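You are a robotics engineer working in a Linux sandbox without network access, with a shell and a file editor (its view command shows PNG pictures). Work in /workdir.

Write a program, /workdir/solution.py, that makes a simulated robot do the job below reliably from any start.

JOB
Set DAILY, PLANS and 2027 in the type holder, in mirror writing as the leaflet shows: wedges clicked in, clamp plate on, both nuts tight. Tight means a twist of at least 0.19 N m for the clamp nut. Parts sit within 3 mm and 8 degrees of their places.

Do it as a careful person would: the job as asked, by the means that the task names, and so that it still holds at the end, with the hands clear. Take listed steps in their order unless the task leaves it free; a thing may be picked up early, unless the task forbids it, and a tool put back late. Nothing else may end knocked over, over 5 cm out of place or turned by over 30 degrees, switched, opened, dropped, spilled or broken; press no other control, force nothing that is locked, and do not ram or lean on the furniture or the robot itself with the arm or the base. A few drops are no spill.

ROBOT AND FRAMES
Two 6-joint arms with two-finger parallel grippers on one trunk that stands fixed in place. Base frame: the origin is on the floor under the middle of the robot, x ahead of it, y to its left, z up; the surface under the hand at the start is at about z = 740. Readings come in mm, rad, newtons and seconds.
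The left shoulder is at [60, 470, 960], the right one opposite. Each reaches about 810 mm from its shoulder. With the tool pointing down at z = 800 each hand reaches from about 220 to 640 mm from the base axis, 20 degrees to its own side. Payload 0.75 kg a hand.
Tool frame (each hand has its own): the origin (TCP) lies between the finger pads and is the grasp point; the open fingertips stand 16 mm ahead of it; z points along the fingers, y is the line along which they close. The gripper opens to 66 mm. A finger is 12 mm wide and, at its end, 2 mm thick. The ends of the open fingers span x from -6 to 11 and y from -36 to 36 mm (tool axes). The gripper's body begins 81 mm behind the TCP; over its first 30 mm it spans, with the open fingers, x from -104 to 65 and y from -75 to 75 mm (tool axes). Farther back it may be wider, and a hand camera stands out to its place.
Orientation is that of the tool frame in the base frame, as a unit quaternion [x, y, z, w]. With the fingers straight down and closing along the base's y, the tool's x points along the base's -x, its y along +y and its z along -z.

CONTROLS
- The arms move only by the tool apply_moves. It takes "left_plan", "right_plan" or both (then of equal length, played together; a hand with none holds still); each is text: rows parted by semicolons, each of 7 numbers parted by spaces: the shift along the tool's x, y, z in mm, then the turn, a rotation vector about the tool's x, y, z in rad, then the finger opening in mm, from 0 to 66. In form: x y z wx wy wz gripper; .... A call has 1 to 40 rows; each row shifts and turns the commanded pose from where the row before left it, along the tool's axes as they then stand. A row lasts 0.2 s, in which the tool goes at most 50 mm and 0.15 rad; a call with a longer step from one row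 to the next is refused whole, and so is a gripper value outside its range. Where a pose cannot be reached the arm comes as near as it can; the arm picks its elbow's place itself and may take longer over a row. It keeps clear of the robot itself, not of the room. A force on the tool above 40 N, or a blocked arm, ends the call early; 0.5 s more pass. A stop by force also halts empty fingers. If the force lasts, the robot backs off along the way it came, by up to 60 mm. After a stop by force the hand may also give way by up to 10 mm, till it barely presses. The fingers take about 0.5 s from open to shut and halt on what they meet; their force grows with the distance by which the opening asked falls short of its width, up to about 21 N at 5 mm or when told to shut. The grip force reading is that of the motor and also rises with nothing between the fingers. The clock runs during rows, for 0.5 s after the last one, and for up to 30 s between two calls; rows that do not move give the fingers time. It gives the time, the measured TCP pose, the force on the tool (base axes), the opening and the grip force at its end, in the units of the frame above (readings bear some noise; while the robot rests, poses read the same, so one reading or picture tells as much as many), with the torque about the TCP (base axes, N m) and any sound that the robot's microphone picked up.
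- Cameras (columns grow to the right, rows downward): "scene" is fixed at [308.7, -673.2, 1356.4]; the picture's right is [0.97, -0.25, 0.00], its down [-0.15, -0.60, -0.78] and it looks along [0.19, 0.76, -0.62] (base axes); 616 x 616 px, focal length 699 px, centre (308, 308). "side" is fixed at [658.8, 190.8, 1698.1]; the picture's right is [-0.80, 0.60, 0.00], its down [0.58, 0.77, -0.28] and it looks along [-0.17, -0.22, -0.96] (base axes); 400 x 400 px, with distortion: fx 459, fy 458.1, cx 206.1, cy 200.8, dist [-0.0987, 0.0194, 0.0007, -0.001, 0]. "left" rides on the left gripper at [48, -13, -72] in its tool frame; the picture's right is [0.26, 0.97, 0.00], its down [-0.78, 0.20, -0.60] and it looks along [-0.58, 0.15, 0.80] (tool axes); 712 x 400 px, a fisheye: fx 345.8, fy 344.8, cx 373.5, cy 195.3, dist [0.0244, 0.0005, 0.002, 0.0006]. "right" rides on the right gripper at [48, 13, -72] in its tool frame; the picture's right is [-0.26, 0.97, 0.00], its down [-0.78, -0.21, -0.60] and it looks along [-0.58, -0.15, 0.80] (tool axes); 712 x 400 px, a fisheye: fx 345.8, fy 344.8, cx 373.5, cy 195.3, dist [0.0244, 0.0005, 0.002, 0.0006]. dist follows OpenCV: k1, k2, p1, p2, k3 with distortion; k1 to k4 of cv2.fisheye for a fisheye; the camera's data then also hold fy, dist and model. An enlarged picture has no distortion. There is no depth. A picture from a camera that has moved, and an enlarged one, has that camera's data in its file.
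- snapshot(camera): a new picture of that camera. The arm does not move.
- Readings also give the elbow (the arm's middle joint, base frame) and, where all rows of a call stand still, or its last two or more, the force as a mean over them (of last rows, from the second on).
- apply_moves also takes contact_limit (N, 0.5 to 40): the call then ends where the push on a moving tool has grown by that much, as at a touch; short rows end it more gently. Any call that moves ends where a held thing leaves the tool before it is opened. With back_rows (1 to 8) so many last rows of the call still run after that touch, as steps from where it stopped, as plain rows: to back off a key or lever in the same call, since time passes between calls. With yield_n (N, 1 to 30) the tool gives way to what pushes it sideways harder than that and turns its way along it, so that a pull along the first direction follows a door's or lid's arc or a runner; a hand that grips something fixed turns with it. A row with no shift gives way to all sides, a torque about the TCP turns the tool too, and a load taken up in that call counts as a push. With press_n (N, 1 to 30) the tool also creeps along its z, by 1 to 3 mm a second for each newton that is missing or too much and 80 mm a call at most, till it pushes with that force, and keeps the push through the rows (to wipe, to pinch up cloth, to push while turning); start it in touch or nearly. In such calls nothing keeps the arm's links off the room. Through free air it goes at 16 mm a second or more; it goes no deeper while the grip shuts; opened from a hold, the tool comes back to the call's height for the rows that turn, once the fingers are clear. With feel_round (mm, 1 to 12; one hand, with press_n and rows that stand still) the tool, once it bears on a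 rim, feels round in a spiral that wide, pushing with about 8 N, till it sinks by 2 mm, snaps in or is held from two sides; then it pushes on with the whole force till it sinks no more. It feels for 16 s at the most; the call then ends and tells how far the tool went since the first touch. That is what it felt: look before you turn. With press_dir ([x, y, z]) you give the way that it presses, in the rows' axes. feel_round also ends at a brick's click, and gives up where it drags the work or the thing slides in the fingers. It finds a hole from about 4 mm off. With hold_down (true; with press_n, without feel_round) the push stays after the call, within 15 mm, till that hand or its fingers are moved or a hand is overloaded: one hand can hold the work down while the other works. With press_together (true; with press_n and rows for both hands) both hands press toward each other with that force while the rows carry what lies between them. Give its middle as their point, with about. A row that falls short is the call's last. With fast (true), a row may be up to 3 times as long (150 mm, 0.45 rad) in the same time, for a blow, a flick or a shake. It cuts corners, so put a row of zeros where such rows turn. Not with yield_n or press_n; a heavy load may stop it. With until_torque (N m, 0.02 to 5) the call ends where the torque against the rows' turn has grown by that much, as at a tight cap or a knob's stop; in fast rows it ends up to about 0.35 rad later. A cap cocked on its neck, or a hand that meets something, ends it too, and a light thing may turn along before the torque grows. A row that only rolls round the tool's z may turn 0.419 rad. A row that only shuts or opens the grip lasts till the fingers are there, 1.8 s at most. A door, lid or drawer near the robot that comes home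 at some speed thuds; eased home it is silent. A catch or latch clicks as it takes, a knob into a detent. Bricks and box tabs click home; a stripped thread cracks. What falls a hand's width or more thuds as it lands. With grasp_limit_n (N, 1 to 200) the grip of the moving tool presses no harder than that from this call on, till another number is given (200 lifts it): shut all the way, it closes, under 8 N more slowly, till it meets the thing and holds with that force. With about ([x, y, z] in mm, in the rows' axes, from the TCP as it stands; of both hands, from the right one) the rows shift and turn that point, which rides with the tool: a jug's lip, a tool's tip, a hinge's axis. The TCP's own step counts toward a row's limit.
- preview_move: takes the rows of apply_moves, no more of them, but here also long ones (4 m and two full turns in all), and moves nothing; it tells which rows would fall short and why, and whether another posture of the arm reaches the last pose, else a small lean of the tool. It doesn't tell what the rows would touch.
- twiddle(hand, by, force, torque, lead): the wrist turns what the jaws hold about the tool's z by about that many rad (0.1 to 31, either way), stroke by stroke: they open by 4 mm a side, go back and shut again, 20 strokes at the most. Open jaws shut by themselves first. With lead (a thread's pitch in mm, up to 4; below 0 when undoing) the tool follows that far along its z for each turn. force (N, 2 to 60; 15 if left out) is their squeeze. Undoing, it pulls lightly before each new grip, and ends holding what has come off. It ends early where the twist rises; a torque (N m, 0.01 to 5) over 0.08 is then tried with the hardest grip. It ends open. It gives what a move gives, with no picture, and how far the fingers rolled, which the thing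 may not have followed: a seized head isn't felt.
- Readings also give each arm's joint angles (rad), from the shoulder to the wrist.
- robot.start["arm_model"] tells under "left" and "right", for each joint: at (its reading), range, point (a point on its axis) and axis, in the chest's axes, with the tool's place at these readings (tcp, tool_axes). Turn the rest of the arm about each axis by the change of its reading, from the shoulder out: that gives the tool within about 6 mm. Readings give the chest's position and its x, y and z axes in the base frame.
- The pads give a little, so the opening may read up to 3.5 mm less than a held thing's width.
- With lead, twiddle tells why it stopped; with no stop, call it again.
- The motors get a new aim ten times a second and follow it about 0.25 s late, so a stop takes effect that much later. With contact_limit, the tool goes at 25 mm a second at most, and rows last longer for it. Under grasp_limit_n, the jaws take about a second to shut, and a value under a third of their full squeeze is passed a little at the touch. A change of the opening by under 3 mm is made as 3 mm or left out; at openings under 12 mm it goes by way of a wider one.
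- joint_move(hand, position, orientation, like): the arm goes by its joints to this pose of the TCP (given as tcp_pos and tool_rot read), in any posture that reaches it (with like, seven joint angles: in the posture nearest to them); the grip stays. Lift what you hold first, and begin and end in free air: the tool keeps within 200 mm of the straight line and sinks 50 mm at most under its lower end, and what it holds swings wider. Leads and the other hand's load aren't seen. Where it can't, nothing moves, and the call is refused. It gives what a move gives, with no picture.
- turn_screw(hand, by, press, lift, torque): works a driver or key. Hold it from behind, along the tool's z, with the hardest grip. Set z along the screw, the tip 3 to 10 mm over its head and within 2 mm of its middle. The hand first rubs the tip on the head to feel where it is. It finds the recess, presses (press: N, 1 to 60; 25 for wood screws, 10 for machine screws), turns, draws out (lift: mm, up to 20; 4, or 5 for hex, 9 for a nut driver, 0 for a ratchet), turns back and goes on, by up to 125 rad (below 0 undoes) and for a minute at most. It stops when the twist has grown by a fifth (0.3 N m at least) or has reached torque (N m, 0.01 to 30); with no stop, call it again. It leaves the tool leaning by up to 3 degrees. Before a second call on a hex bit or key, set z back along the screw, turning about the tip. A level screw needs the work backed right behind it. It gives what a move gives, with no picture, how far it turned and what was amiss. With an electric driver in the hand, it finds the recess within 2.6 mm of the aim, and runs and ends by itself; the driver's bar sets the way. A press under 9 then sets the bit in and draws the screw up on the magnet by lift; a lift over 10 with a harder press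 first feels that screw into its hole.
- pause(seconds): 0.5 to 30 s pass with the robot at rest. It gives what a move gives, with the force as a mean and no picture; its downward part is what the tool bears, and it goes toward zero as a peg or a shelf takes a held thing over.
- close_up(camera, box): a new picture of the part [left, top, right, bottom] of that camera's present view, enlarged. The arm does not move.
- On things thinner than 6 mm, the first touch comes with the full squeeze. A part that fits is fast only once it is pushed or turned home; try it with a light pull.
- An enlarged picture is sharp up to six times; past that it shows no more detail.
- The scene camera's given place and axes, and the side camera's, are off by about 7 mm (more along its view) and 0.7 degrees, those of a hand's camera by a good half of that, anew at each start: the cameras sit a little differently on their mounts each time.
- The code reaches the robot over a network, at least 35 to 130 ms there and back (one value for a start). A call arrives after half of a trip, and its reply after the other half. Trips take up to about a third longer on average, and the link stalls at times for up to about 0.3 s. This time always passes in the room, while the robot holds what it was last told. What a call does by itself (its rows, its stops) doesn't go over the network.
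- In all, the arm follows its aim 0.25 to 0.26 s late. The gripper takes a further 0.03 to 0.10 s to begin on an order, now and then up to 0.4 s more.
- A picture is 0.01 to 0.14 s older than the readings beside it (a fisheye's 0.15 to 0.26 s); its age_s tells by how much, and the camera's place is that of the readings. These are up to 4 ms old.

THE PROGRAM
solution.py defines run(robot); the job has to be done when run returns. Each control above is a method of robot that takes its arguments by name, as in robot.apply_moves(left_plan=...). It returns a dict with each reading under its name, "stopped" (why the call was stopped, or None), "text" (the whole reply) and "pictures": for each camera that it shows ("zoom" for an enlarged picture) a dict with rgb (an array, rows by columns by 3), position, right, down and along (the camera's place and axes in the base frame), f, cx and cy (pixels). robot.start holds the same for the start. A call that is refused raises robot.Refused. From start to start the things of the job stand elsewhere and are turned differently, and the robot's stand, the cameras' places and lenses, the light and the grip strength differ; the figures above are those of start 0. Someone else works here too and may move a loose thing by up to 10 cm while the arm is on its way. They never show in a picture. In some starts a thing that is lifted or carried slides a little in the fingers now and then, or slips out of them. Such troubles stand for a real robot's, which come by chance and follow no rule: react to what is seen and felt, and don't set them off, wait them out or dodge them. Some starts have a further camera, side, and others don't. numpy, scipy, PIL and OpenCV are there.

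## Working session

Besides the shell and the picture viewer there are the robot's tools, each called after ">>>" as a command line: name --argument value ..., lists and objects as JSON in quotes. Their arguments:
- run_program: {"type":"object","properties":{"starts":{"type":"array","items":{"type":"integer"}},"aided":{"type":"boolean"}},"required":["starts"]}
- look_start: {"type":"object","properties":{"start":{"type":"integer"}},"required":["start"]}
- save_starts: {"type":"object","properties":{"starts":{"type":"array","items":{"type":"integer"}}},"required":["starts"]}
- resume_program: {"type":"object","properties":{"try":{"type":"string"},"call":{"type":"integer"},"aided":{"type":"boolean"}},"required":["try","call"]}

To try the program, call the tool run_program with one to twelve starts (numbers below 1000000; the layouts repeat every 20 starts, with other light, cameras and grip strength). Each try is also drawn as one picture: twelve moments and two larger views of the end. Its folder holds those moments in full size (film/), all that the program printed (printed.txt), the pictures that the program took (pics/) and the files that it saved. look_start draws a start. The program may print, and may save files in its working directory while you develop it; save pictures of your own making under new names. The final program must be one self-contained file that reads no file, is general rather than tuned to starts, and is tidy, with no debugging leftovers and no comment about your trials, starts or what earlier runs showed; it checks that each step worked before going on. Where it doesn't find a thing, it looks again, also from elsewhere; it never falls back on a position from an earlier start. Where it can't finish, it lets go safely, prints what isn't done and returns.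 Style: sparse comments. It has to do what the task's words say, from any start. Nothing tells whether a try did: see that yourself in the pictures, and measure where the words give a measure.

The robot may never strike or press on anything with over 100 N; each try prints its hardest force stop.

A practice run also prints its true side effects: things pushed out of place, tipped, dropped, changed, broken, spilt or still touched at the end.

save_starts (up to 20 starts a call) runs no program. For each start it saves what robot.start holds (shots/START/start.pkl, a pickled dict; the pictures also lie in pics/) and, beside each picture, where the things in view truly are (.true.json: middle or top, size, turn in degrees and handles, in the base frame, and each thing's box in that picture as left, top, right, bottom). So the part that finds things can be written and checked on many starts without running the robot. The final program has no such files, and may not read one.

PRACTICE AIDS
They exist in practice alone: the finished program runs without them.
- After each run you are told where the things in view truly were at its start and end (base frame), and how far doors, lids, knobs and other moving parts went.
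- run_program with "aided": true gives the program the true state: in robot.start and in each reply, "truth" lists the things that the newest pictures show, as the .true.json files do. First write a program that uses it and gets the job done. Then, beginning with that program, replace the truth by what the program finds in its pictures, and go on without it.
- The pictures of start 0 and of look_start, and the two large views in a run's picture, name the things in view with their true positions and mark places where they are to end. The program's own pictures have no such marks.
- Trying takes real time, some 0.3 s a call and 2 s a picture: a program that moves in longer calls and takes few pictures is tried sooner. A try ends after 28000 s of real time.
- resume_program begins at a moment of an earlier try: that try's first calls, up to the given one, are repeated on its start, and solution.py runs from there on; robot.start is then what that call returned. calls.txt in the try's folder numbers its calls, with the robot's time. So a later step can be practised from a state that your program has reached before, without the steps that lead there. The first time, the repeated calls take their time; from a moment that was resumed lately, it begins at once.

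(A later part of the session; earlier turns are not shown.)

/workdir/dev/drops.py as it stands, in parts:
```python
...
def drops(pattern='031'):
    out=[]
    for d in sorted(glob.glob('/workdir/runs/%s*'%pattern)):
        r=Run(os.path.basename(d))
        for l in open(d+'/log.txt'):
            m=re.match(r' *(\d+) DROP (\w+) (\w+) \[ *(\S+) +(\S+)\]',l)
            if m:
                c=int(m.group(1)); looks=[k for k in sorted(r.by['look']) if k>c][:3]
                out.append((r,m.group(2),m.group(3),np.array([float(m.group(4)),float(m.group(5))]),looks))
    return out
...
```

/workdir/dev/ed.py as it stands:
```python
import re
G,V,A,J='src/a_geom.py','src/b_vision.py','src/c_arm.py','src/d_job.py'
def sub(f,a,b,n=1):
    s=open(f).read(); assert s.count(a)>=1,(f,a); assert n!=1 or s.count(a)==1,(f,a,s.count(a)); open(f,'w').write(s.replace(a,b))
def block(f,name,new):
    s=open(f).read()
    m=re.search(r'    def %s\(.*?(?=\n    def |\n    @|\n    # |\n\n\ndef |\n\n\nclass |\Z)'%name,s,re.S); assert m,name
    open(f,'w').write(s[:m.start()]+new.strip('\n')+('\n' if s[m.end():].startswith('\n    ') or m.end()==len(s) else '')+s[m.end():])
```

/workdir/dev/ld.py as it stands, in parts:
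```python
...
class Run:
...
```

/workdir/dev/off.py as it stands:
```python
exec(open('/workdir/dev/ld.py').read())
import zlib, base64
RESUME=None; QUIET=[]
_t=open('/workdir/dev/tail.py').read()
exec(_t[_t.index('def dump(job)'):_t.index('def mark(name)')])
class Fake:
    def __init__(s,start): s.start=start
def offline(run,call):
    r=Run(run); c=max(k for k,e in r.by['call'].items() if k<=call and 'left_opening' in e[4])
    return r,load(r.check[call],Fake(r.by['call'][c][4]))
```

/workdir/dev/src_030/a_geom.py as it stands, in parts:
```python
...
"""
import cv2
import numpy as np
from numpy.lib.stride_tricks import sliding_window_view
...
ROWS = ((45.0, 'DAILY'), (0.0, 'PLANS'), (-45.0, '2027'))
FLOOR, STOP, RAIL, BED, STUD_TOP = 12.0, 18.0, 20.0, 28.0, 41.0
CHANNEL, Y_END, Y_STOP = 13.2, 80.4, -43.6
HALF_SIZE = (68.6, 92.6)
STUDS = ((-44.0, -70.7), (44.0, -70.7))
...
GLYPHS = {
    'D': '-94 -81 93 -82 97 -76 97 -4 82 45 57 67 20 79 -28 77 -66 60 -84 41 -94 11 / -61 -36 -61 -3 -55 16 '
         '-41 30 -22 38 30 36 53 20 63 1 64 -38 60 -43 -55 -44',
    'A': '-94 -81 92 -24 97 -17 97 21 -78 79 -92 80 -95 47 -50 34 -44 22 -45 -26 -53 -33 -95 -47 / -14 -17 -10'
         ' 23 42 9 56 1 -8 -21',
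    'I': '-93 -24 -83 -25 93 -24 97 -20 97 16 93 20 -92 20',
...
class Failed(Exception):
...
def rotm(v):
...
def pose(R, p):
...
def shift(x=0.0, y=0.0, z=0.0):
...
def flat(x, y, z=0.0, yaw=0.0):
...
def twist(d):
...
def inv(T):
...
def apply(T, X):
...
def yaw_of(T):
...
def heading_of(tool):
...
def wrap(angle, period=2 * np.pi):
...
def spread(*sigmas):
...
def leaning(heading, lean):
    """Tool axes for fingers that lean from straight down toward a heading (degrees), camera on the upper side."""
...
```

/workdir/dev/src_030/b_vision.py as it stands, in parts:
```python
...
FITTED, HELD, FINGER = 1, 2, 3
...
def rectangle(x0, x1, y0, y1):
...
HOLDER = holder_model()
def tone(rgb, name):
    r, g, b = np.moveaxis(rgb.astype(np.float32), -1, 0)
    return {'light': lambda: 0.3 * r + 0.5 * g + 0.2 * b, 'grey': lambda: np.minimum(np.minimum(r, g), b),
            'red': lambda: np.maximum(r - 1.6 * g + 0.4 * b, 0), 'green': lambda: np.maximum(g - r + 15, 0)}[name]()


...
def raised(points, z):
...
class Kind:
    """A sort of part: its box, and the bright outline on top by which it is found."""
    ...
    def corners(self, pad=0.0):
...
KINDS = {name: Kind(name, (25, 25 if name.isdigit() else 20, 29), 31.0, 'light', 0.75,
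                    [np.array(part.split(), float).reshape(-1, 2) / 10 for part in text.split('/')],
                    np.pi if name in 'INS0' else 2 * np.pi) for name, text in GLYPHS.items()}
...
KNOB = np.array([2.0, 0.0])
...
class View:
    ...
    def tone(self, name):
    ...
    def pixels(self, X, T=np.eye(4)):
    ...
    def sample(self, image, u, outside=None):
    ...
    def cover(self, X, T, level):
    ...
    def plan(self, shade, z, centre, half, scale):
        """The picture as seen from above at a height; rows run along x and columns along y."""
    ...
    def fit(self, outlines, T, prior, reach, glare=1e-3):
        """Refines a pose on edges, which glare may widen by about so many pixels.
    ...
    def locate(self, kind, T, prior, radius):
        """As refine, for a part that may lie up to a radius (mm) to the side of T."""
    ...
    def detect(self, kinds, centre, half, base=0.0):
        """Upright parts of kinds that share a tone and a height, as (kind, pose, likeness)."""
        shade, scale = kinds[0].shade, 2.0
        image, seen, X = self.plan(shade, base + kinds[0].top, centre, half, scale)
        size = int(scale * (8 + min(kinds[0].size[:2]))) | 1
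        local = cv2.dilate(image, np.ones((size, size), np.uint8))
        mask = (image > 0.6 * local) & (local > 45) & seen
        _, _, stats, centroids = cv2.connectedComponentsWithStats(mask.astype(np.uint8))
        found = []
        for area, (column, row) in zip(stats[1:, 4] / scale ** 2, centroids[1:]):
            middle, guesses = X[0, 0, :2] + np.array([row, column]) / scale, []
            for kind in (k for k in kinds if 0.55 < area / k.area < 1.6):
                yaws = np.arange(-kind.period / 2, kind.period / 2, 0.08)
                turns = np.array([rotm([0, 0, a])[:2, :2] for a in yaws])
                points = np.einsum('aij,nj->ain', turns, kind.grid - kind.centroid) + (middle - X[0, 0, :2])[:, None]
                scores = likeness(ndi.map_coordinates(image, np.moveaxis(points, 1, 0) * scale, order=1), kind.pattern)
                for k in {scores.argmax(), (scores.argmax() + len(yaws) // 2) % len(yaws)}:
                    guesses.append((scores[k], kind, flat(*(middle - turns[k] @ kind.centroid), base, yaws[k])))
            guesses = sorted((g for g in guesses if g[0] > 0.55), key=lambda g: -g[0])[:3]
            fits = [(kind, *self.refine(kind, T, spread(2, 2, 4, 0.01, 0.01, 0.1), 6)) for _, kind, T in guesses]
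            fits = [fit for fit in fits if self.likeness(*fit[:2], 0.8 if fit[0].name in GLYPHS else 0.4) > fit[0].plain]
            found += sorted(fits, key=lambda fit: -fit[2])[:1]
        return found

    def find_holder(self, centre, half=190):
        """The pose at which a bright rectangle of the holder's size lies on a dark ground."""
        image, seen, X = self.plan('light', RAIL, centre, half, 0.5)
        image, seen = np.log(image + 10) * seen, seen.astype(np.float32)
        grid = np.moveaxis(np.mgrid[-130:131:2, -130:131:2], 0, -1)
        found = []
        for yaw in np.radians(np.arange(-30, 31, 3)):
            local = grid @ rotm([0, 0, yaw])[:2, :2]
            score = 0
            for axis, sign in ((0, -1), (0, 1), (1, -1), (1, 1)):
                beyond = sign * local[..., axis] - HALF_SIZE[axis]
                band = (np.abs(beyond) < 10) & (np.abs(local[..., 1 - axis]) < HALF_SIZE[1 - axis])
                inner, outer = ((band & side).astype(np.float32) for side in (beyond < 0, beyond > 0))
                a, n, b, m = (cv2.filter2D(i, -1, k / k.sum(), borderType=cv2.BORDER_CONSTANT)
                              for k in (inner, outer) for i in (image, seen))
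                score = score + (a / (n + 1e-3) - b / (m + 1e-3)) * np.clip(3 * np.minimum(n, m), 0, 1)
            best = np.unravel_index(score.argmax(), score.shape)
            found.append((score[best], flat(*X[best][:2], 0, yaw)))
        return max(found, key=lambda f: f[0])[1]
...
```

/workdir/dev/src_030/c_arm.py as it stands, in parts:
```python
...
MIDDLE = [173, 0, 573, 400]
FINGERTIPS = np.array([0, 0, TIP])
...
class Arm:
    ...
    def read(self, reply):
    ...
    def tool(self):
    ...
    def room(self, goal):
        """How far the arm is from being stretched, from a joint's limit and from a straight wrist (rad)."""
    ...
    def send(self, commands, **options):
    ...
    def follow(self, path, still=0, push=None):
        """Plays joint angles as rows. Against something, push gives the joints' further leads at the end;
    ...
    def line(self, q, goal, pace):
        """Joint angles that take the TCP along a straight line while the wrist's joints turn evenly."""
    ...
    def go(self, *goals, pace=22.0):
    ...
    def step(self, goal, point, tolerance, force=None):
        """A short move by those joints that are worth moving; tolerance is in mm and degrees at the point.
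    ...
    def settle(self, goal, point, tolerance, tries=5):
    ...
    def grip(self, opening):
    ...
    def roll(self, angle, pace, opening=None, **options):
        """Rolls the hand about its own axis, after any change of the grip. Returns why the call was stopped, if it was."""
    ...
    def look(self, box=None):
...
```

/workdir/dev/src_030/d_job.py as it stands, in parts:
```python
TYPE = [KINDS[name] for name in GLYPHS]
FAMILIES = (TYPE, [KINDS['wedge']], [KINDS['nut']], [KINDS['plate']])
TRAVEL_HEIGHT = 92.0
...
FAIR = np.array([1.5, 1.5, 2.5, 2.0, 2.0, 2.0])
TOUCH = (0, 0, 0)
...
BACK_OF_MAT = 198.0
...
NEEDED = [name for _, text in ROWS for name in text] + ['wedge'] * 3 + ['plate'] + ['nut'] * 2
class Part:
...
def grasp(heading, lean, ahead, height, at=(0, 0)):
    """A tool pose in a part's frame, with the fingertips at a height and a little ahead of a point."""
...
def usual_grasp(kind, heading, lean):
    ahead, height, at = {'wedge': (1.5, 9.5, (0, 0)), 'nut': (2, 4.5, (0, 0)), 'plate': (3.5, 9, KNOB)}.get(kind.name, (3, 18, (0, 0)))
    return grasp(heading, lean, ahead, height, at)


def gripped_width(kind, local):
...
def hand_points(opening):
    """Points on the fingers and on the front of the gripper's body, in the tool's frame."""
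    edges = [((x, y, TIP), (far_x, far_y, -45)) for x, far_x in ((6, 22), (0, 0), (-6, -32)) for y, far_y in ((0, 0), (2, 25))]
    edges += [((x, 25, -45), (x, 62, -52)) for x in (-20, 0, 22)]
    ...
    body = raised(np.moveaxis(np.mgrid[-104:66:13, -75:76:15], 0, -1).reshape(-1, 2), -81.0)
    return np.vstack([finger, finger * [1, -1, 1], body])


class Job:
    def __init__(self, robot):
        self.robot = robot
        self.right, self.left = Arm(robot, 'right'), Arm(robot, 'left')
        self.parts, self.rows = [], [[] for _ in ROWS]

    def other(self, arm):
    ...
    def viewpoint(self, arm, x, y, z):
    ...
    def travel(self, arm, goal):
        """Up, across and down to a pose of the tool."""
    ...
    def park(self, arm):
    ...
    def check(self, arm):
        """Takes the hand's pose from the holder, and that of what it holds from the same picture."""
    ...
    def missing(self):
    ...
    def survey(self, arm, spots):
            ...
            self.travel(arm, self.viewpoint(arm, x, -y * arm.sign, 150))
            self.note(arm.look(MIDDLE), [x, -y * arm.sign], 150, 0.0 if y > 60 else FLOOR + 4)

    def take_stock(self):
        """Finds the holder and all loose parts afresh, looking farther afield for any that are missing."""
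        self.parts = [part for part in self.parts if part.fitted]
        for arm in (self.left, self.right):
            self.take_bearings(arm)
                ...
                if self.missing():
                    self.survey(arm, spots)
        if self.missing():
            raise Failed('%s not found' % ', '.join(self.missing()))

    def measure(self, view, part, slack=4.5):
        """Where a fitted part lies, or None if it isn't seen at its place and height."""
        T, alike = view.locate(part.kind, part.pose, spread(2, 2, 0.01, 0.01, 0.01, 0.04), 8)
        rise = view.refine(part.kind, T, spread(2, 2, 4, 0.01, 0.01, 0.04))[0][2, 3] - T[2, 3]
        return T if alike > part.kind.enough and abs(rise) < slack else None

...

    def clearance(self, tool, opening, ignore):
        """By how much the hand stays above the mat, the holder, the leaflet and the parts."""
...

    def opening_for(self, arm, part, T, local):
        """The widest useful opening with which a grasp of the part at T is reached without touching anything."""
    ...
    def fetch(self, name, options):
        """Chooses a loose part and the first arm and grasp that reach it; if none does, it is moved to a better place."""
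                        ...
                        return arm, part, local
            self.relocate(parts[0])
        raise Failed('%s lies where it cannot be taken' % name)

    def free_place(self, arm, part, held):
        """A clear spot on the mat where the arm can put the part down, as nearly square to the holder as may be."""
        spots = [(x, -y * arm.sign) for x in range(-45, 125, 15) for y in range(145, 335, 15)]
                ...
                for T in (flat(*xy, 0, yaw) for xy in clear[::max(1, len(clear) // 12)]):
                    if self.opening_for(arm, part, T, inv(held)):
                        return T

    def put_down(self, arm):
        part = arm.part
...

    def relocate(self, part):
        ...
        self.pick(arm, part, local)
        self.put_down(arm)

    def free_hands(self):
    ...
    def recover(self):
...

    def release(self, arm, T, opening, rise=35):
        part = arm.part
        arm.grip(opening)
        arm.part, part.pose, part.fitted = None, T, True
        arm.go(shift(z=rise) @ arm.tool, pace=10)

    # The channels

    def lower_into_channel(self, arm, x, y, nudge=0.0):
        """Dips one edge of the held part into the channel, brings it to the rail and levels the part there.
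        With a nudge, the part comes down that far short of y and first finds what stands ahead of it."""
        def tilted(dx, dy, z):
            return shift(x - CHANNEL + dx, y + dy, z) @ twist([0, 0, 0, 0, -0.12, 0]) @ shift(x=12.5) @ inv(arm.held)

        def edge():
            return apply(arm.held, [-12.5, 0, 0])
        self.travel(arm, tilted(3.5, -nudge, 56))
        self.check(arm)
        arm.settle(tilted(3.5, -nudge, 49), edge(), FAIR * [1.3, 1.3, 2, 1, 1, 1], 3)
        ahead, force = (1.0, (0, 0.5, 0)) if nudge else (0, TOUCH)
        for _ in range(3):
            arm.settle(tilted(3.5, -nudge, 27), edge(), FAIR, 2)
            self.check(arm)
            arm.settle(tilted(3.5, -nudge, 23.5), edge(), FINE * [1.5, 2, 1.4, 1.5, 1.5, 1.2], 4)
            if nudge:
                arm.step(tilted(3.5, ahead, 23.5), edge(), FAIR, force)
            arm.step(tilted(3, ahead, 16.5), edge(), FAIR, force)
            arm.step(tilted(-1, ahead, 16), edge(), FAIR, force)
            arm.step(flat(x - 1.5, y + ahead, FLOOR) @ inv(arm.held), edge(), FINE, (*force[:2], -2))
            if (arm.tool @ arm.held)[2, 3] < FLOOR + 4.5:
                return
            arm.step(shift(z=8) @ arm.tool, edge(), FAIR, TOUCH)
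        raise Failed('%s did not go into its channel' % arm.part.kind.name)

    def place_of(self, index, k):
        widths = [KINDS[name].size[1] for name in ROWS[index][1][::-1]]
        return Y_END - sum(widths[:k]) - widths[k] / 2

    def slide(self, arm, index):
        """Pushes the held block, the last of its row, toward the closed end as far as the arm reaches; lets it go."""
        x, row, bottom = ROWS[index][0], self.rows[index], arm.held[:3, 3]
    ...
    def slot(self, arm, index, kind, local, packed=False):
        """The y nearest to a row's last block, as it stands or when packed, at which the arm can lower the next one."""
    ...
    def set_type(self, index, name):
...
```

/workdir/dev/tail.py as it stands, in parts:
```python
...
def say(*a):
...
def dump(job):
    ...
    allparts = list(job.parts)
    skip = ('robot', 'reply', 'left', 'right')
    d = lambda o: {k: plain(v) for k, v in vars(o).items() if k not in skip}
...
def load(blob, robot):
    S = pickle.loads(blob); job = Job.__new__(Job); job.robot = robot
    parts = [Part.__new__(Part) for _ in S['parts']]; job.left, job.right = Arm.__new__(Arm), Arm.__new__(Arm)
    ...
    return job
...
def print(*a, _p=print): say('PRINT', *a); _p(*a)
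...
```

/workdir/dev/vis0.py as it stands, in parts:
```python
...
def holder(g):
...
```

View /tmp/m.png

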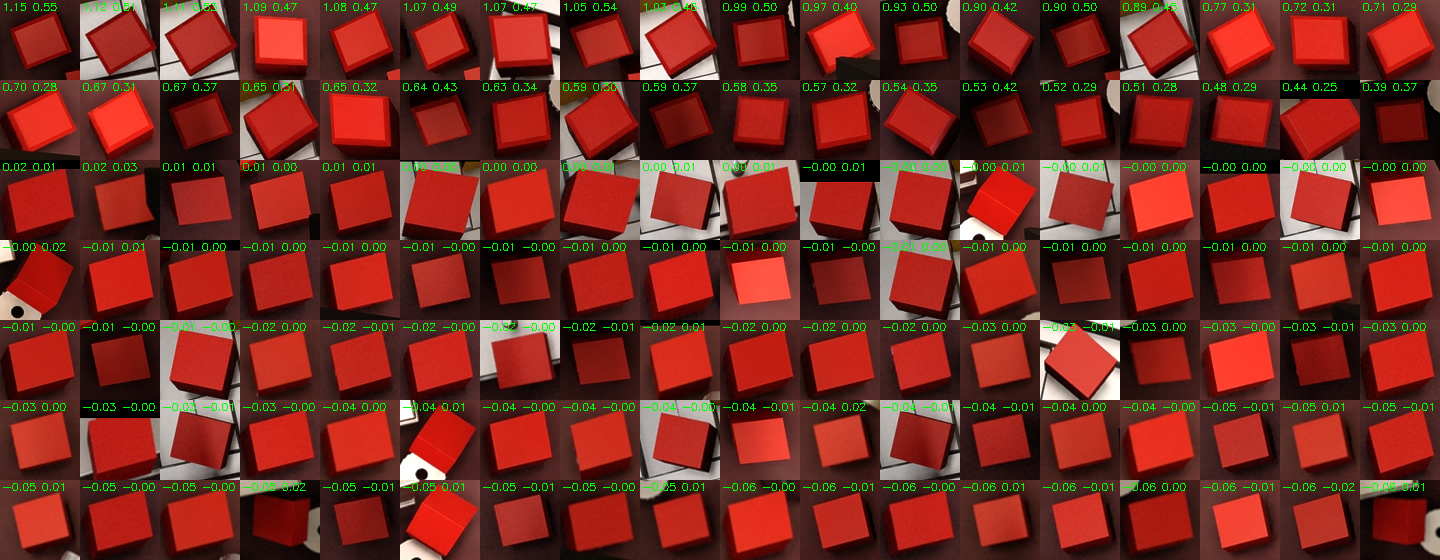

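```bash
cd /workdir && cat > /tmp/ed1.py <<'E'
exec(open('dev/ed.py').read())
sub(V,"""'red': lambda: np.maximum(r - 1.6 * g + 0.4 * b, 0), 'green': lambda: np.maximum(g - r + 15, 0)}[name]()""",
"""'red': lambda: np.maximum(r - 1.6 * g + 0.4 * b, 0), 'green': lambda: np.maximum(g - r + 15, 0),
            'brass': lambda: 200 * (g - b) / (g + 20)}[name]()""")
sub(V,"""            found += sorted(fits, key=lambda fit: -fit[2])[:1]
        return found
""","""            found += sorted(fits, key=lambda fit: -fit[2])[:1]
        return [fit for fit in found if fit[0].name != 'wedge' or not self.chamfered(*fit[:2])]

    def chamfered(self, kind, T):
        \"\"\"Whether a face has the darker rim of a wedge's underside.\"\"\"
        rim, inner = (self.sample(self.tone('grey'), self.pixels(kind.edges.X + d * kind.edges.inward, T)) for d in (1.1, 3.3))
        return np.median((inner + 10) / (rim + 10)) > 1.22

    def patches(self, kind, z, centre, half):
        \"\"\"Rectangles of a kind's colour, such as it shows when it has fallen over, as (misfit, pose, size).\"\"\"
        image, seen, X = self.plan('brass' if kind.name in GLYPHS else kind.shade, z, centre, half, 2.0)
        image = cv2.morphologyEx(image * seen, cv2.MORPH_OPEN, cv2.getStructuringElement(cv2.MORPH_ELLIPSE, (17, 17)))
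        faces, found = np.sort(kind.size[[[0, 1], [0, 2], [1, 2]]]), []
        for level in (30, 50, 75, 100):
            for contour in cv2.findContours((image.T > level).astype(np.uint8), cv2.RETR_EXTERNAL, cv2.CHAIN_APPROX_NONE)[0]:
                middle, size, angle = map(np.array, cv2.minAreaRect(contour))
                hollow = 1 - cv2.contourArea(contour) / (size.prod() + 1)
                misfit = np.abs(np.sort(size) / 2 - faces).sum(1).min() + 40 * hollow
                found.append((misfit, flat(*X[0, 0, :2] + middle / 2, 0, np.radians(angle)), size / 2))
        return [patch for patch in found if patch[0] < 16]
""")
sub(J,"""    ahead, height, at = {'wedge': (1.5, 9.5, (0, 0)), 'nut': (2, 4.5, (0, 0)), 'plate': (3.5, 9, KNOB)}.get(kind.name, (3, 18, (0, 0)))
    return grasp(heading, lean, ahead, height, at)
""","""    ahead, height = {'wedge': (1.5, 9.5), 'nut': (2, 4.5), 'plate': (3.5, 9), 'fallen': (0, 7)}.get(kind.name, (3, 18))
    return grasp(heading, lean, ahead, height, KNOB if kind.name == 'plate' else (0, 0))
""")
sub(J,'''    """Points on the fingers and on the front of the gripper's body, in the tool's frame."""''','''    """Points on the fingers, the front of the gripper's body and the camera, in the tool's frame."""''')
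sub(J,"    return np.vstack([finger, finger * [1, -1, 1], body])","    return np.vstack([finger, finger * [1, -1, 1], body, np.linspace((64, -34, -59), (64, 34, -59), 5)])")
sub(J,"        self.parts, self.rows = [], [[] for _ in ROWS]","        self.parts, self.rows, self.views = [], [[] for _ in ROWS], []")
block(J,'note','''
    def note(self, view, base):
        """Lists the upright loose parts that a view shows on the mat or, given a base height, on the holder."""
        for family in FAMILIES:
            for kind, T, _ in view.detect(family, view.camera[:2, 3], 150, base):
                part = Part(kind, flat(*T[:2, 3], T[2, 3] if base else 0, yaw_of(T)))
                near = [p for p in self.parts if np.linalg.norm(p.xy - part.xy) < (25 if p.fitted else 15)]
                known = any(p.fitted and p.kind is kind for p in near)
                if part.on_holder == bool(base) and T[0, 3] < BACK_OF_MAT and not known:
                    self.parts = [p for p in self.parts if p.fitted or p not in near] + [part]
''')
sub(J,"""            self.note(arm.look(MIDDLE), [x, -y * arm.sign], 150, 0.0 if y > 60 else FLOOR + 4)
""","""            self.views.append(arm.look(MIDDLE))
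            self.note(self.views[-1], 0.0 if y > 60 else FLOOR + 4)
""")
sub(J,"        self.parts = [part for part in self.parts if part.fitted]\n","        self.parts, self.views = [part for part in self.parts if part.fitted], []\n")
sub(J,"""                    self.survey(arm, spots)
        if self.missing():
""","""                    self.survey(arm, spots)
        for base in (FLOOR + 4, BED + 2, FLOOR + 32):
            for view in self.views:
                if self.missing() and np.linalg.norm(view.camera[:2, 3]) < 160:
                    self.note(view, base)
        for name in self.missing():
            self.rescue(name)
        if self.missing():
""")
block(J,'clearance','''
    def ground(self, X, ignore=None):
        """The height of the mat, the holder, the leaflet or a part under each of some points."""
        heights = np.maximum(0, 2.5 * (X[:, 0] - BACK_OF_MAT))
        boxes = [(p.pose, p.kind.size[:2] / 2, p.pose[2, 3] + max(p.kind.top, 16)) for p in self.parts if p is not ignore]
        boxes += [(flat(*(a + b)[:2] / 2), (b - a)[:2] / 2, b[2]) for a, b in HOLDER.bars] + [(np.eye(4), HALF_SIZE, FLOOR)]
        for T, half, top in boxes + [(flat(*stud), (3, 3), STUD_TOP) for stud in STUDS]:
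            heights = np.maximum(heights, top * (np.abs(apply(inv(T), X)[:, :2]) - 2 < half).all(1))
        return heights

    def clearance(self, tool, opening, ignore):
        X = apply(tool, hand_points(opening))
        return (X[:, 2] - self.ground(X, ignore)).min()
''')
sub(J,"            self.relocate(parts[0])\n","            self.relocate(parts[0], (self.right, self.left))\n")
sub(J,'''    def free_place(self, arm, part, held):
        """A clear spot on the mat where the arm can put the part down, as nearly square to the holder as may be."""''','''    def free_place(self, arm, part, grasps):
        """A clear spot on the mat for the part that allows the grasps, as nearly square to the holder as may be."""''')
sub(J,"                    if self.opening_for(arm, part, T, inv(held)):","                    if all(self.opening_for(arm, part, T, local) for local in grasps):")
block(J,'put_down','''
    def put_down(self, arm, T):
        if T is None:
            raise Failed('there is no place to put %s down' % arm.part.kind.name)
        goal = T @ inv(arm.held)
        self.travel(arm, shift(z=36) @ goal)
        arm.settle(shift(z=16) @ goal, FINGERTIPS, FAIR, 2)
        for z in (4, -1):
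            arm.step(shift(z=z) @ goal, FINGERTIPS, FAIR, TOUCH)
        self.release(arm, T, arm.opening + 12, 40)
''')
block(J,'relocate','''
    def relocate(self, part, arms, wanted=()):
        """Moves a part to a clear spot, where it can also be taken with the wanted grasps."""
        options = []
        for arm in arms:
            for local in (usual_grasp(part.kind, heading, lean) for heading in (0, 90, 180, 270) for lean in (28, 14, 0, 38)):
                if self.opening_for(arm, part, part.pose, local):
                    T = self.free_place(arm, part, [local, *wanted])
                    if T is not None:
                        turn = abs(wrap(yaw_of(T), part.kind.period))
                        options.append((turn - 0.2 * min(arm.room(part.pose @ local), 1), len(options), arm, local, T))
        if not options:
            raise Failed('%s is out of reach' % part.kind.name)
        arm, local, T = min(options)[2:]
        self.pick(arm, part, local)
        self.put_down(arm, T)
''')
sub(J,"                self.put_down(arm)\n","                self.put_down(arm, self.free_place(arm, arm.part, [inv(arm.held)]))\n")
block(J,'pick','''
    def sight(self, arm, part):
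        kind, view = part.kind, self.check(arm) if part.fitted else self.look(arm)
        turn = 0.05 if kind.period > 1 else 0.001
        for z in (0, 7, -7):
            T, alike = view.locate(kind, shift(z=z) @ part.pose, spread(3, 3, 5, 0.01, 0.01, turn), 8 if part.fitted else 20)
            if alike > (kind.enough if part.fitted else kind.plain):
                return flat(*T[:2, 3], FLOOR if part.fitted else T[2, 3], yaw_of(T))
        raise Failed('%s is not where it was' % kind.name)

    def feel(self, arm, part, local):
        """The pose of a fallen part, at the height where the open fingers touch the ground beside it."""
        arm.settle(shift(z=26) @ part.pose @ local, FINGERTIPS, FAIR, 3)
        for z in (8, -18):
            arm.step(shift(z=z) @ part.pose @ local, FINGERTIPS, FAIR, TOUCH)
        return flat(*part.xy, apply(arm.tool, hand_points(arm.opening))[:, 2].min(), yaw_of(part.pose))

    def pick(self, arm, part, local):
        kind, width, fallen = part.kind, gripped_width(part.kind, local), part.kind.name == 'fallen'
        self.park(self.other(arm))
        arm.asked = 36 if part.fitted else self.opening_for(arm, part, part.pose, local)
        self.travel(arm, shift(z=max(32, 50 - apply(local, FINGERTIPS)[2])) @ part.pose @ local)
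        part.pose = self.feel(arm, part, local) if fallen else self.sight(arm, part)
        goal = part.pose @ local
        arm.settle(shift(z=20) @ goal, FINGERTIPS, FAIR * 1.3, 3)
        arm.step(shift(z=3) @ goal, FINGERTIPS, FAIR)
        arm.settle(goal, FINGERTIPS, np.array([1.4, 1.4, 1.5 if kind in TYPE else 1.2, 2, 2, 2]), 4)
        held = inv(arm.tool) @ part.pose
        arm.grip(0)
        if abs(arm.opening + 1.5 - width) > (9 if fallen else 3):
            raise Failed('no grip on %s' % kind.name)
        if kind.name not in ('nut', 'plate'):
            axis = np.abs(held[1, :2]).argmax()
            across = held[:3, axis] * np.sign(held[1, axis])
            held[:3, :3] = rotm(np.cross(across, [0, 1, 0])) @ held[:3, :3]
        middle = apply(held, [*(KNOB if kind.name == 'plate' else (0, 0)), apply(local, FINGERTIPS)[2]])
        arm.part, arm.held, part.fitted, part.landmark = part, shift(y=-middle[1]) @ held, False, None
''')
block(J,'release','''
    def release(self, arm, T, opening, rise=35):
        part = arm.part
        arm.grip(opening)
        arm.part, part.pose = None, T
        part.fitted = part.on_holder
        arm.go(shift(z=rise) @ arm.tool, pace=10)

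    # Parts that have fallen over

    def patches(self, views, kind, z, half):
        for view in views:
            for part in self.parts:
                view.cover(part.kind.corners(1.5), part.pose, FINGER)
        return sorted((patch for view in views for patch in view.patches(kind, z, view.camera[:2, 3], half)), key=lambda p: p[0])

    def fallen_part(self, kind, T, size):
        """The part that shows a patch, with its y along the way in which it has to be tipped."""
        def misfit(k):
            return min(abs(size[1 - k] - kind.size[2]), 3), abs(wrap(yaw_of(T) + k * np.pi / 2, np.pi))
        k = min(0, 1, key=misfit)
        box = Kind('fallen', (size[k], size[1 - k], 25), 25.0, kind.shade, 0, kind.outlines, np.pi)
        base = np.median(self.ground(apply(T @ flat(0, 0, 0, k * np.pi / 2), box.corners())))
        return Part(box, flat(*T[:2, 3], base, wrap(yaw_of(T) + k * np.pi / 2, np.pi)))

    def tip_over(self, arm, part):
        """Takes a part with the hand leaning back, and sets it on its rear edge so that it falls onto that end.
        Where there is no room for this, the part is moved to a better place instead."""
        local = usual_grasp(part.kind, 90 * arm.sign, -35)
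        tipped = shift(0, 8 * arm.sign, -3) @ twist([0, 0, 0, 1.22 * arm.sign, 0, 0]) @ shift(y=arm.sign * part.kind.size[1] / 2)
        grasps = local, tipped @ local
        if part.on_holder or not all(self.opening_for(arm, part, part.pose, g) for g in grasps):
            self.relocate(part, [arm], grasps)
        else:
            self.pick(arm, part, local)
            self.put_down(arm, part.pose @ tipped)

    def stand_up(self, name, xy):
        """Looks down on a spot, and tips over what lies there until a part of that name is seen upright."""
        for _ in range(8):
            arm, base = self.right if xy[1] < 0 else self.left, self.ground(np.array([[*xy, 0]]))[0]
            self.park(self.other(arm))
            arm.asked = 66
            self.travel(arm, self.viewpoint(arm, xy[0] - 13, xy[1] + 8 * arm.sign, base + 90))
            view = arm.look(MIDDLE)
            self.note(view, base * (np.abs(xy) < HALF_SIZE).all())
            patches = self.patches([view], KINDS[name], base + 22, 48)
            if name not in self.missing() or not patches:
                return
            part = self.fallen_part(KINDS[name], *patches[0][1:])
            self.tip_over(arm, part)
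            xy = part.xy

    def rescue(self, name):
        tried = []
        for _, T, _ in self.patches(self.views, KINDS[name], 30, 150) if name in GLYPHS or name == 'wedge' else ():
            xy = T[:2, 3]
            if name in self.missing() and xy[0] < BACK_OF_MAT and all(np.linalg.norm(xy - t) > 30 for t in tried) and len(tried) < 4:
                tried.append(xy)
                self.stand_up(name, xy)
''')
E
python3 /tmp/ed1.py && sed -i "s/skip = ('robot', 'reply', 'left', 'right')/skip = ('robot', 'reply', 'left', 'right', 'views')/; s/job = Job.__new__(Job); job.robot = robot/job = Job.__new__(Job); job.robot = robot; job.views = []/" dev/tail.py && echo " ground sight patches" >> dev/quiet.txt && python3 dev/build.py && python3 - <<'E'
exec(open('/workdir/dev/off.py').read())
r=Run('030_start1006'); print(sorted(r.check)[-25:])
r,job=offline('030_start1006',sorted(r.check)[-3])
for a in (job.left,job.right):
    T=job.viewpoint(a,0,-200*a.sign,90); print((T@a.mount)[:3,3]); T=job.viewpoint(a,0,0,110); print((T@a.mount)[:3,3],np.degrees(heading_of(T)))
E
```

```text
[236, 239, 241, 243, 249, 253, 259, 263, 269, 277, 285, 297, 310, 312, 314, 320, 324, 330, 334, 340, 348, 356, 368, 380, 384]
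[ 14.1 209.7 184.4]
[ 14.1   9.7 204.4] -89.99999999999999
[   6.8 -206.3  186.0]
[  6.8  -6.3 206.0] 89.99999999999999
```

```bash
cd /workdir && sed -i 's/xy\[0\] - 13, xy\[1\] + 8/xy[0] - 10, xy[1] + 8/' src/d_job.py && cat > /tmp/p3.py <<'E'
exec(open('/workdir/dev/off.py').read())
for name,miss in (('030_start1006','L'),('030_start1010','Y')):
    r=Run(name); last=sorted(r.check)[-1]; r,job=offline(name,last)
    txt=open(r.dir+'/log.txt').read().split('\n'); c0=int([l for l in txt if '== take_stock' in l][-1].split()[0])
    views=[r.view(c) for c,e in r.by['look'].items() if c>c0 and e[3]['box']==MIDDLE]
    t=time.time(); P=job.patches(views,KINDS[miss],30,150); print(name,len(views),job.missing(),'%.1fs'%(time.time()-t))
    for m,T,s in P[:14]: print('  %.1f'%m,T[:2,3],'%.0f'%np.degrees(yaw_of(T)),s)
    print(len(P), [tuple(p[1][:2,3].round()) for p in P if np.linalg.norm(p[1][:2,3]-P[0][1][:2,3])>30])
    print('red',[(round(p[0]),tuple(p[1][:2,3].round())) for p in job.patches(views,KINDS['wedge'],30,150)])
    part=job.fallen_part(KINDS[miss],*P[0][1:]); print(part.pose[:3,3],np.degrees(yaw_of(part.pose)),part.kind.size)
E
python3 /tmp/p3.py
```

```text
030_start1006 26 ['L'] 1.3s
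  2.6 [ -0.7 111.7] 90 [28.5 25.0]
  2.8 [ -5.5 111.0] 90 [30.0 25.0]
  3.1 [ -5.2 110.7] 90 [28.5 24.5]
  3.6 [ -2.2 113.1] 90 [28.5 25.5]
  4.4 [ -0.5 112.7] 90 [30.5 25.5]
  4.5 [ -2.2 114.1] 0 [25.5 30.5]
  4.8 [  0.9 120.8] 90 [27.5 25.5]
  5.4 [ -5.5 111.2] 90 [30.5 26.0]
  5.5 [  0.9 122.6] 90 [31.0 25.5]
  5.8 [ -2.2 113.9] 90 [31.0 26.5]
  6.0 [ -5.2 111.0] 90 [31.0 26.5]
  6.3 [ -0.2 112.7] 0 [26.0 31.5]
  7.2 [ -6.5 120.7] 90 [31.5 26.5]
  7.2 [-11.3 121.8] 90 [31.0 25.5]
24 [(np.float64(19.0), np.float64(-373.0)), (np.float64(-131.0), np.float64(219.0))]
red []
[ -0.7 111.7   0.0] 0.0 [25.0 28.5 25.0]
030_start1010 26 ['Y'] 1.1s
  3.8 [  16.1 -111.5] 23 [29.5 25.8]
  7.0 [   7.1 -112.2] 23 [28.6 24.8]
  7.1 [  16.1 -111.5] 23 [31.3 26.4]
  8.0 [   6.8 -112.4] 22 [29.9 25.2]
  9.3 [  28.0 -118.0] 23 [28.3 24.0]
  10.1 [   6.8 -112.5] 22 [30.9 25.7]
  10.2 [  16.6 -111.3] 23 [33.2 27.0]
  10.7 [  28.4 -118.7] 22 [29.3 26.2]
  11.5 [   6.9 -112.4] 22 [31.2 26.6]
  12.3 [ -24.5 -297.3] 0 [29.5 14.0]
  13.9 [  28.6 -119.1] 23 [29.9 27.7]
  14.4 [  17.3 -106.7] 23 [25.9 21.5]
  14.6 [  32.5 -297.7] 1 [32.6 14.4]
  14.6 [  18.3 -106.1] 25 [29.6 22.9]
20 [(np.float64(-24.0), np.float64(-297.0)), (np.float64(33.0), np.float64(-298.0)), (np.float64(24.0), np.float64(-173.0)), (np.float64(-33.0), np.float64(-241.0)), (np.float64(-49.0), np.float64(-147.0))]
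red [(12, (np.float64(-5.0), np.float64(-167.0))), (13, (np.float64(-89.0), np.float64(335.0))), (14, (np.float64(115.0), np.float64(-154.0))), (15, (np.float64(21.0), np.float64(128.0))), (15, (np.float64(51.0), np.float64(352.0))), (15, (np.float64(123.0), np.float64(-169.0))), (15, (np.float64(82.0), np.float64(252.0))), (16, (np.float64(-78.0), np.float64(-96.0))), (16, (np.float64(40.0), np.float64(302.0)))]
[  16.1 -111.5    0.0] -66.50143432617188 [25.8 29.5 25.0]
```

```bash
cd /workdir && cat > /tmp/p4.py <<'E'
exec(open('/workdir/dev/off.py').read())
import random, multiprocessing as mp
r=Run('030_start1006'); txt=open(r.dir+'/log.txt').read().split('\n')
cs=[int(l.split()[0]) for l in txt if '== set_type' in l or '== set_wedge' in l]
def trial(seed):
    rng=random.Random(seed)
    _,job=offline('030_start1006',rng.choice(cs[:6]))
    name=rng.choice('YLDA27'+'w'); name='wedge' if name=='w' else name
    c=[p for p in job.parts if p.kind.name==name and not p.fitted]
    if not c: return None
    gone=rng.choice(c); job.parts.remove(gone); kind=KINDS[name]
    for _ in range(200):
        s=rng.random(); xy=gone.xy*(1-s)+s*np.array([rng.choice([-45,0,45]),0])+[rng.gauss(0,15),rng.gauss(0,15)]
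        size=np.array(rng.choice([(29,25),(29,20)] if name!='wedge' else [(25,16),(22,16),(25,22)]),float); T=flat(*xy,0,rng.uniform(-3,3))
        X=apply(T,raised(rectangle(-size[0]/2,size[0]/2,-size[1]/2,size[1]/2),0)); X=np.vstack([X,(X+np.roll(X,1,0))/2,X.mean(0)])
        g=job.ground(X)
        if g.max()==0 or (g.min()>0 and g.max()<=28): break
    else: return None
    part=job.fallen_part(kind,T,size); acts=[]
    def pick(arm,p,local): arm.part=p; acts.append(round(np.degrees(np.arccos(-local[2,2]))))
    def put(arm,T): arm.part.pose=T
    job.pick,job.put_down=pick,put
    t=time.time(); start=part.pose.copy()
    try:
        for k in range(3):
            arm=job.right if part.xy[1]<0 else job.left
            job.tip_over(arm,part)
            if part.pose[2,2]<0.9: return ('ok',k,name,start[:3,3].round(),round(np.degrees(yaw_of(start))),part.xy.round(),acts,round(time.time()-t,1))
            part.pose=flat(*part.xy,0,wrap(yaw_of(part.pose),np.pi))
        return ('loop',name,start[:3,3].round())
    except Failed as e: return ('FAIL',str(e),name,start[:3,3].round(),round(np.degrees(yaw_of(start))),round(time.time()-t,1))
with mp.Pool(os.cpu_count()) as P: R=[x for x in P.map(trial,range(90)) if x]
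print(len(R),sum(x[0]=='ok' for x in R),'direct',sum(x[:2]==('ok',0) for x in R))
for x in R:
    if x[0]!='ok': print(x)
for x in [x for x in R if x[0]=='ok'][:14]: print(x)
E
nproc; time python3 /tmp/p4.py
```

```text
2
74 54 direct 8
('FAIL', 'fallen is out of reach', '2', array([ 1.0,  8.0, 12.0]), -27, 0.1)
('FAIL', 'fallen is out of reach', 'A', array([12.0, 31.0, 16.0]), -44, 0.1)
('FAIL', 'fallen is out of reach', '7', array([-7.0, -8.0, 12.0]), 31, 0.1)
('FAIL', 'fallen is out of reach', 'L', array([-68.0, 188.0,   0.0]), 30, 0.1)
('FAIL', 'fallen is out of reach', 'L', array([-39.0,  53.0,  12.0]), 75, 0.1)
('FAIL', 'fallen is out of reach', '2', array([-40.0,   9.0,  12.0]), 58, 0.1)
('FAIL', 'fallen is out of reach', 'D', array([-21.0, -13.0,  20.0]), 50, 0.1)
('FAIL', 'fallen is out of reach', 'D', array([-14.0, -37.0,  18.0]), -56, 0.1)
('FAIL', 'fallen is out of reach', 'A', array([53.0, 32.0, 16.0]), -73, 0.1)
('FAIL', 'fallen is out of reach', 'D', array([ -3.0, -40.0,  18.0]), -28, 0.1)
('FAIL', 'fallen is out of reach', 'wedge', array([  46.0, -142.0,    0.0]), 80, 0.1)
('FAIL', 'fallen is out of reach', 'A', array([-44.0,  -2.0,  12.0]), -56, 0.1)
('FAIL', 'fallen is out of reach', 'D', array([-39.0, -45.0,  18.0]), 48, 0.1)
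('FAIL', 'fallen is out of reach', 'L', array([-35.0,  -0.0,  12.0]), -23, 0.1)
('FAIL', 'fallen is out of reach', 'A', array([-5.0, 11.0, 12.0]), -56, 0.1)
('FAIL', 'fallen is out of reach', 'Y', array([-3.0, 14.0, 12.0]), -48, 0.1)
('FAIL', 'fallen is out of reach', '2', array([-50.0, 122.0,   0.0]), -53, 0.1)
('FAIL', 'fallen is out of reach', 'A', array([-48.0,  15.0,  12.0]), -32, 0.1)
('FAIL', 'fallen is out of reach', '2', array([-35.0,  31.0,  12.0]), 20, 0.1)
('FAIL', 'fallen is out of reach', 'wedge', array([ 46.0, -22.0,  12.0]), -61, 0.1)
('ok', 1, 'wedge', array([  56.0, -197.0,    0.0]), -19, array([ -45.0, -194.0]), [0, 35], 0.3)
('ok', 0, '2', array([-32.0, 183.0,   0.0]), -23, array([-37.0, 171.0]), [35], 0.0)
('ok', 1, 'Y', array([ 45.0, -47.0,  20.0]), -89, array([ -30.0, -192.0]), [28, 35], 0.2)
('ok', 1, '2', array([-13.0,  59.0,  16.0]), 81, array([-30.0, 207.0]), [14, 35], 0.2)
('ok', 0, 'D', array([ -41.0, -213.0,    0.0]), 6, array([ -43.0, -200.0]), [35], 0.0)
('ok', 0, 'D', array([ -47.0, -203.0,    0.0]), 58, array([ -58.0, -196.0]), [35], 0.0)
('ok', 1, 'wedge', array([  55.0, -135.0,    0.0]), -10, array([ -30.0, -193.0]), [0, 35], 0.2)
('ok', 1, 'L', array([-31.0, 261.0,   0.0]), -63, array([-30.0, 252.0]), [0, 35], 0.3)
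('ok', 1, 'D', array([ -60.0, -311.0,    0.0]), 47, array([ -45.0, -192.0]), [28, 35], 0.4)
('ok', 1, '2', array([ 44.0, 185.0,   0.0]), -24, array([ 15.0, 192.0]), [14, 35], 0.2)
('ok', 1, 'wedge', array([-15.0, -13.0,  20.0]), 72, array([ -45.0, -194.0]), [28, 35], 0.6)
('ok', 1, 'D', array([ -19.0, -205.0,    0.0]), -85, array([ -30.0, -177.0]), [0, 35], 0.4)
('ok', 0, 'D', array([ -45.0, -156.0,    0.0]), 26, array([ -50.0, -145.0]), [35], 0.0)
('ok', 1, 'A', array([-11.0, 113.0,   0.0]), 0, array([ 75.0, 312.0]), [14, 35], 0.4)
real	0m15.845s
user	0m24.839s
sys	0m0.247s
```

```bash
cd /workdir && cat > /tmp/ed2.py <<'E'
exec(open('dev/ed.py').read())
block(J,'ground','''
    def ground(self, X, ignore=None):
        """The height of the mat, the holder, the leaflet or a part under each of some points."""
        heights = np.maximum(0, 2.5 * (X[:, 0] - BACK_OF_MAT))
        boxes = [(p.pose, p.kind.size[:2] / 2, p.pose[2, 3] + max(p.kind.top, 16)) for p in self.parts if p is not ignore]
        boxes += [(flat(*(a + b)[:2] / 2), (b - a)[:2] / 2, b[2]) for a, b in HOLDER.bars] + [(np.eye(4), HALF_SIZE, RAIL)]
        for T, half, top in boxes + [(flat(*stud), (3, 3), STUD_TOP) for stud in STUDS]:
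            heights = np.maximum(heights, top * (np.abs(apply(inv(T), X)[:, :2]) - 2 < half).all(1))
        return heights
''')
block(J,'relocate','''
    def relocate(self, part, arms, wanted=()):
        """Moves a part to a clear spot, where it can also be taken with the wanted grasps.
        If it is hemmed in, the fingers may ease a neighbour aside."""
        options = []
        for arm in arms:
            for local in (usual_grasp(part.kind, heading, lean) for heading in (0, 90, 180, 270) for lean in (0, 14, 28, 38)):
                room = min(arm.room(part.pose @ local), 1)
                overlap = max(0, 0.5 - self.clearance(part.pose @ local, gripped_width(part.kind, local) + 10, part))
                T = self.free_place(arm, part, [local, *wanted]) if room > 0.42 and overlap < 15 else None
                if T is not None:
                    options.append((overlap + abs(wrap(yaw_of(T), part.kind.period)) - 0.2 * room, len(options), arm, local, T))
        if not options:
            raise Failed('%s is out of reach' % part.kind.name)
        arm, local, T = min(options)[2:]
        self.pick(arm, part, local)
        self.put_down(arm, T)
''')
sub(J,"        arm.asked = 36 if part.fitted else self.opening_for(arm, part, part.pose, local)\n","        arm.asked = 36 if part.fitted else self.opening_for(arm, part, part.pose, local) or width + 10\n")
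E
python3 /tmp/ed2.py; sed -i 's/range(90)/range(200)/; s/\[:14\]/[:0]/' /tmp/p4.py; time python3 /tmp/p4.py
```

```text
174 169 direct 11
('FAIL', 'fallen is out of reach', 'A', array([12.0, 31.0, 20.0]), -44, 0.1)
('FAIL', 'fallen is out of reach', 'D', array([-21.0, -13.0,  20.0]), 50, 0.1)
('FAIL', 'fallen is out of reach', 'Y', array([-3.0, 14.0, 20.0]), -48, 0.1)
('FAIL', 'fallen is out of reach', 'wedge', array([  99.0, -116.0,    0.0]), -54, 0.1)
('FAIL', 'fallen is out of reach', '7', array([-20.0,   3.0,  20.0]), -52, 0.1)
real	0m39.863s
user	1m18.453s
sys	0m0.144s
```

```bash
cd /workdir && cat > /tmp/ed3.py <<'E'
exec(open('dev/ed.py').read())
block(J,'relocate','''
    def relocate(self, part, arms, wanted=()):
        """Moves a part to a clear spot, where it can also be taken with the wanted grasps.
        If it is hemmed in, the fingers may ease a neighbour aside."""
        options = []
        for arm, side, skew, lean in product(arms, range(4), (0, 7), (0, 14, 28, 38)):
            local = usual_grasp(part.kind, 90 * side + skew, lean)
            room = min(arm.room(part.pose @ local), 1)
            overlap = max(0, 0.5 - self.clearance(part.pose @ local, gripped_width(part.kind, local) + 10, part))
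            T = self.free_place(arm, part, [local, *wanted]) if room > 0.42 and overlap < 15 else None
            if T is not None:
                cost = overlap + 0.1 * skew + abs(wrap(yaw_of(T), part.kind.period)) - 0.2 * room
                options.append((cost, len(options), arm, local, T))
        if not options:
            raise Failed('%s is out of reach' % part.kind.name)
        arm, local, T = min(options)[2:]
        self.pick(arm, part, local)
        self.put_down(arm, T)
''')
sub(G,"import cv2\n","from itertools import product\n\nimport cv2\n")
E
python3 /tmp/ed3.py; time python3 /tmp/p4.py
cat > dev/e11.py <<'E'
import random
def drop(job, rng, name, index, lo, hi, tumble):
    arm, part, local = job.fetch(name, lambda p: [(a, usual_grasp(p.kind, 90 * a.sign, 33)) for a in ((job.right, job.left) if p.xy[1] < 0 else (job.left, job.right))])
    job.pick(arm, part, local)
    x = ROWS[index][0]; y = -30 if name == 'wedge' else job.slot(arm, index, part.kind, local) or 0
    goal = shift(x - CHANNEL + 3.5, y, 56) @ twist([0, 0, 0, 0, -0.12, 0]) @ shift(x=12.5) @ inv(arm.held)
    up = arm.line(arm.q, shift(z=TRAVEL_HEIGHT - arm.tool[2, 3]) @ arm.tool, 22)
    over = arm.line(up[-1], shift(z=TRAVEL_HEIGHT - goal[2, 3]) @ goal, 22)
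    i = int(rng.uniform(lo, hi) * len(over)); i = min(i, len(over) - 1)
    path = up + over[:i + 1]
    arm.follow(path, 1)
    if tumble:
        arm.go(arm.tool @ twist([0, 0, 0, 0, tumble, 0]))
    arm.grip(arm.opening + 8); arm.send([arm.command] * 3)
    say('DROP', name, arm.side, apply(arm.tool, FINGERTIPS))
def experiment(job):
    rng = random.Random(int(sum(job.robot.start['left_tcp_pos']) * 10))
    job.recover()
    plan = [('Y', 0), ('L', 0), ('S', 1), ('7', 2), ('wedge', 2)]
    for name, index in plan:
        try:
            drop(job, rng, name, index, 0.2, 1.0, rng.choice([0, 0.7, 0.7, 0.55]) if name != 'wedge' else rng.choice([0, 0.6]))
        except Failed as e:
            print('Trouble in drop', e)
        for k in range(3):
            try:
                job.recover(); print('RECOVERED', name)
                if name == 'wedge':
                    arm, part, local = job.fetch('wedge', lambda p: [] if p.on_holder else [(job.right, usual_grasp(p.kind, 90, 30))])
                else: job.set_type(index, name)
                break
            except Failed as e:
                print('Trouble', e)
        else:
            print('LOST', name); NEEDED.remove(name); job.free_hands()
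            if name == 'Y': break
    job.park(job.right); job.park(job.left)
E
python3 dev/build.py --exp dev/e11.py; python3 - <<'E'
exec(open('/workdir/dev/ld.py').read())
T=pose(leaning(90,33),[0,0,0]); print((T@twist([0,0,0,0,0.7,0]))[:3,2],T[:3,2])
E
```

```text
174 173 direct 11
('FAIL', 'fallen is out of reach', '7', array([-20.0,   3.0,  20.0]), -52, 0.2)
[ 0.0  1.0 -0.3] [ 0.0  0.5 -0.8]
real	1m31.935s
user	2m53.512s
sys	0m0.217s
```

```bash
cd /workdir && sed -i 's/range(4), (0, 7), (0, 14/range(4), (0, 9), (0, 14/' src/d_job.py && sed -i 's/\[0, 0.7, 0.7, 0.55\]/[0, -0.8, -0.9, -0.7]/; s/rng.choice(\[0, 0.6\])/rng.choice([0, -0.8])/' dev/e11.py && python3 dev/build.py --exp dev/e11.py
```

```text
(no output)
```

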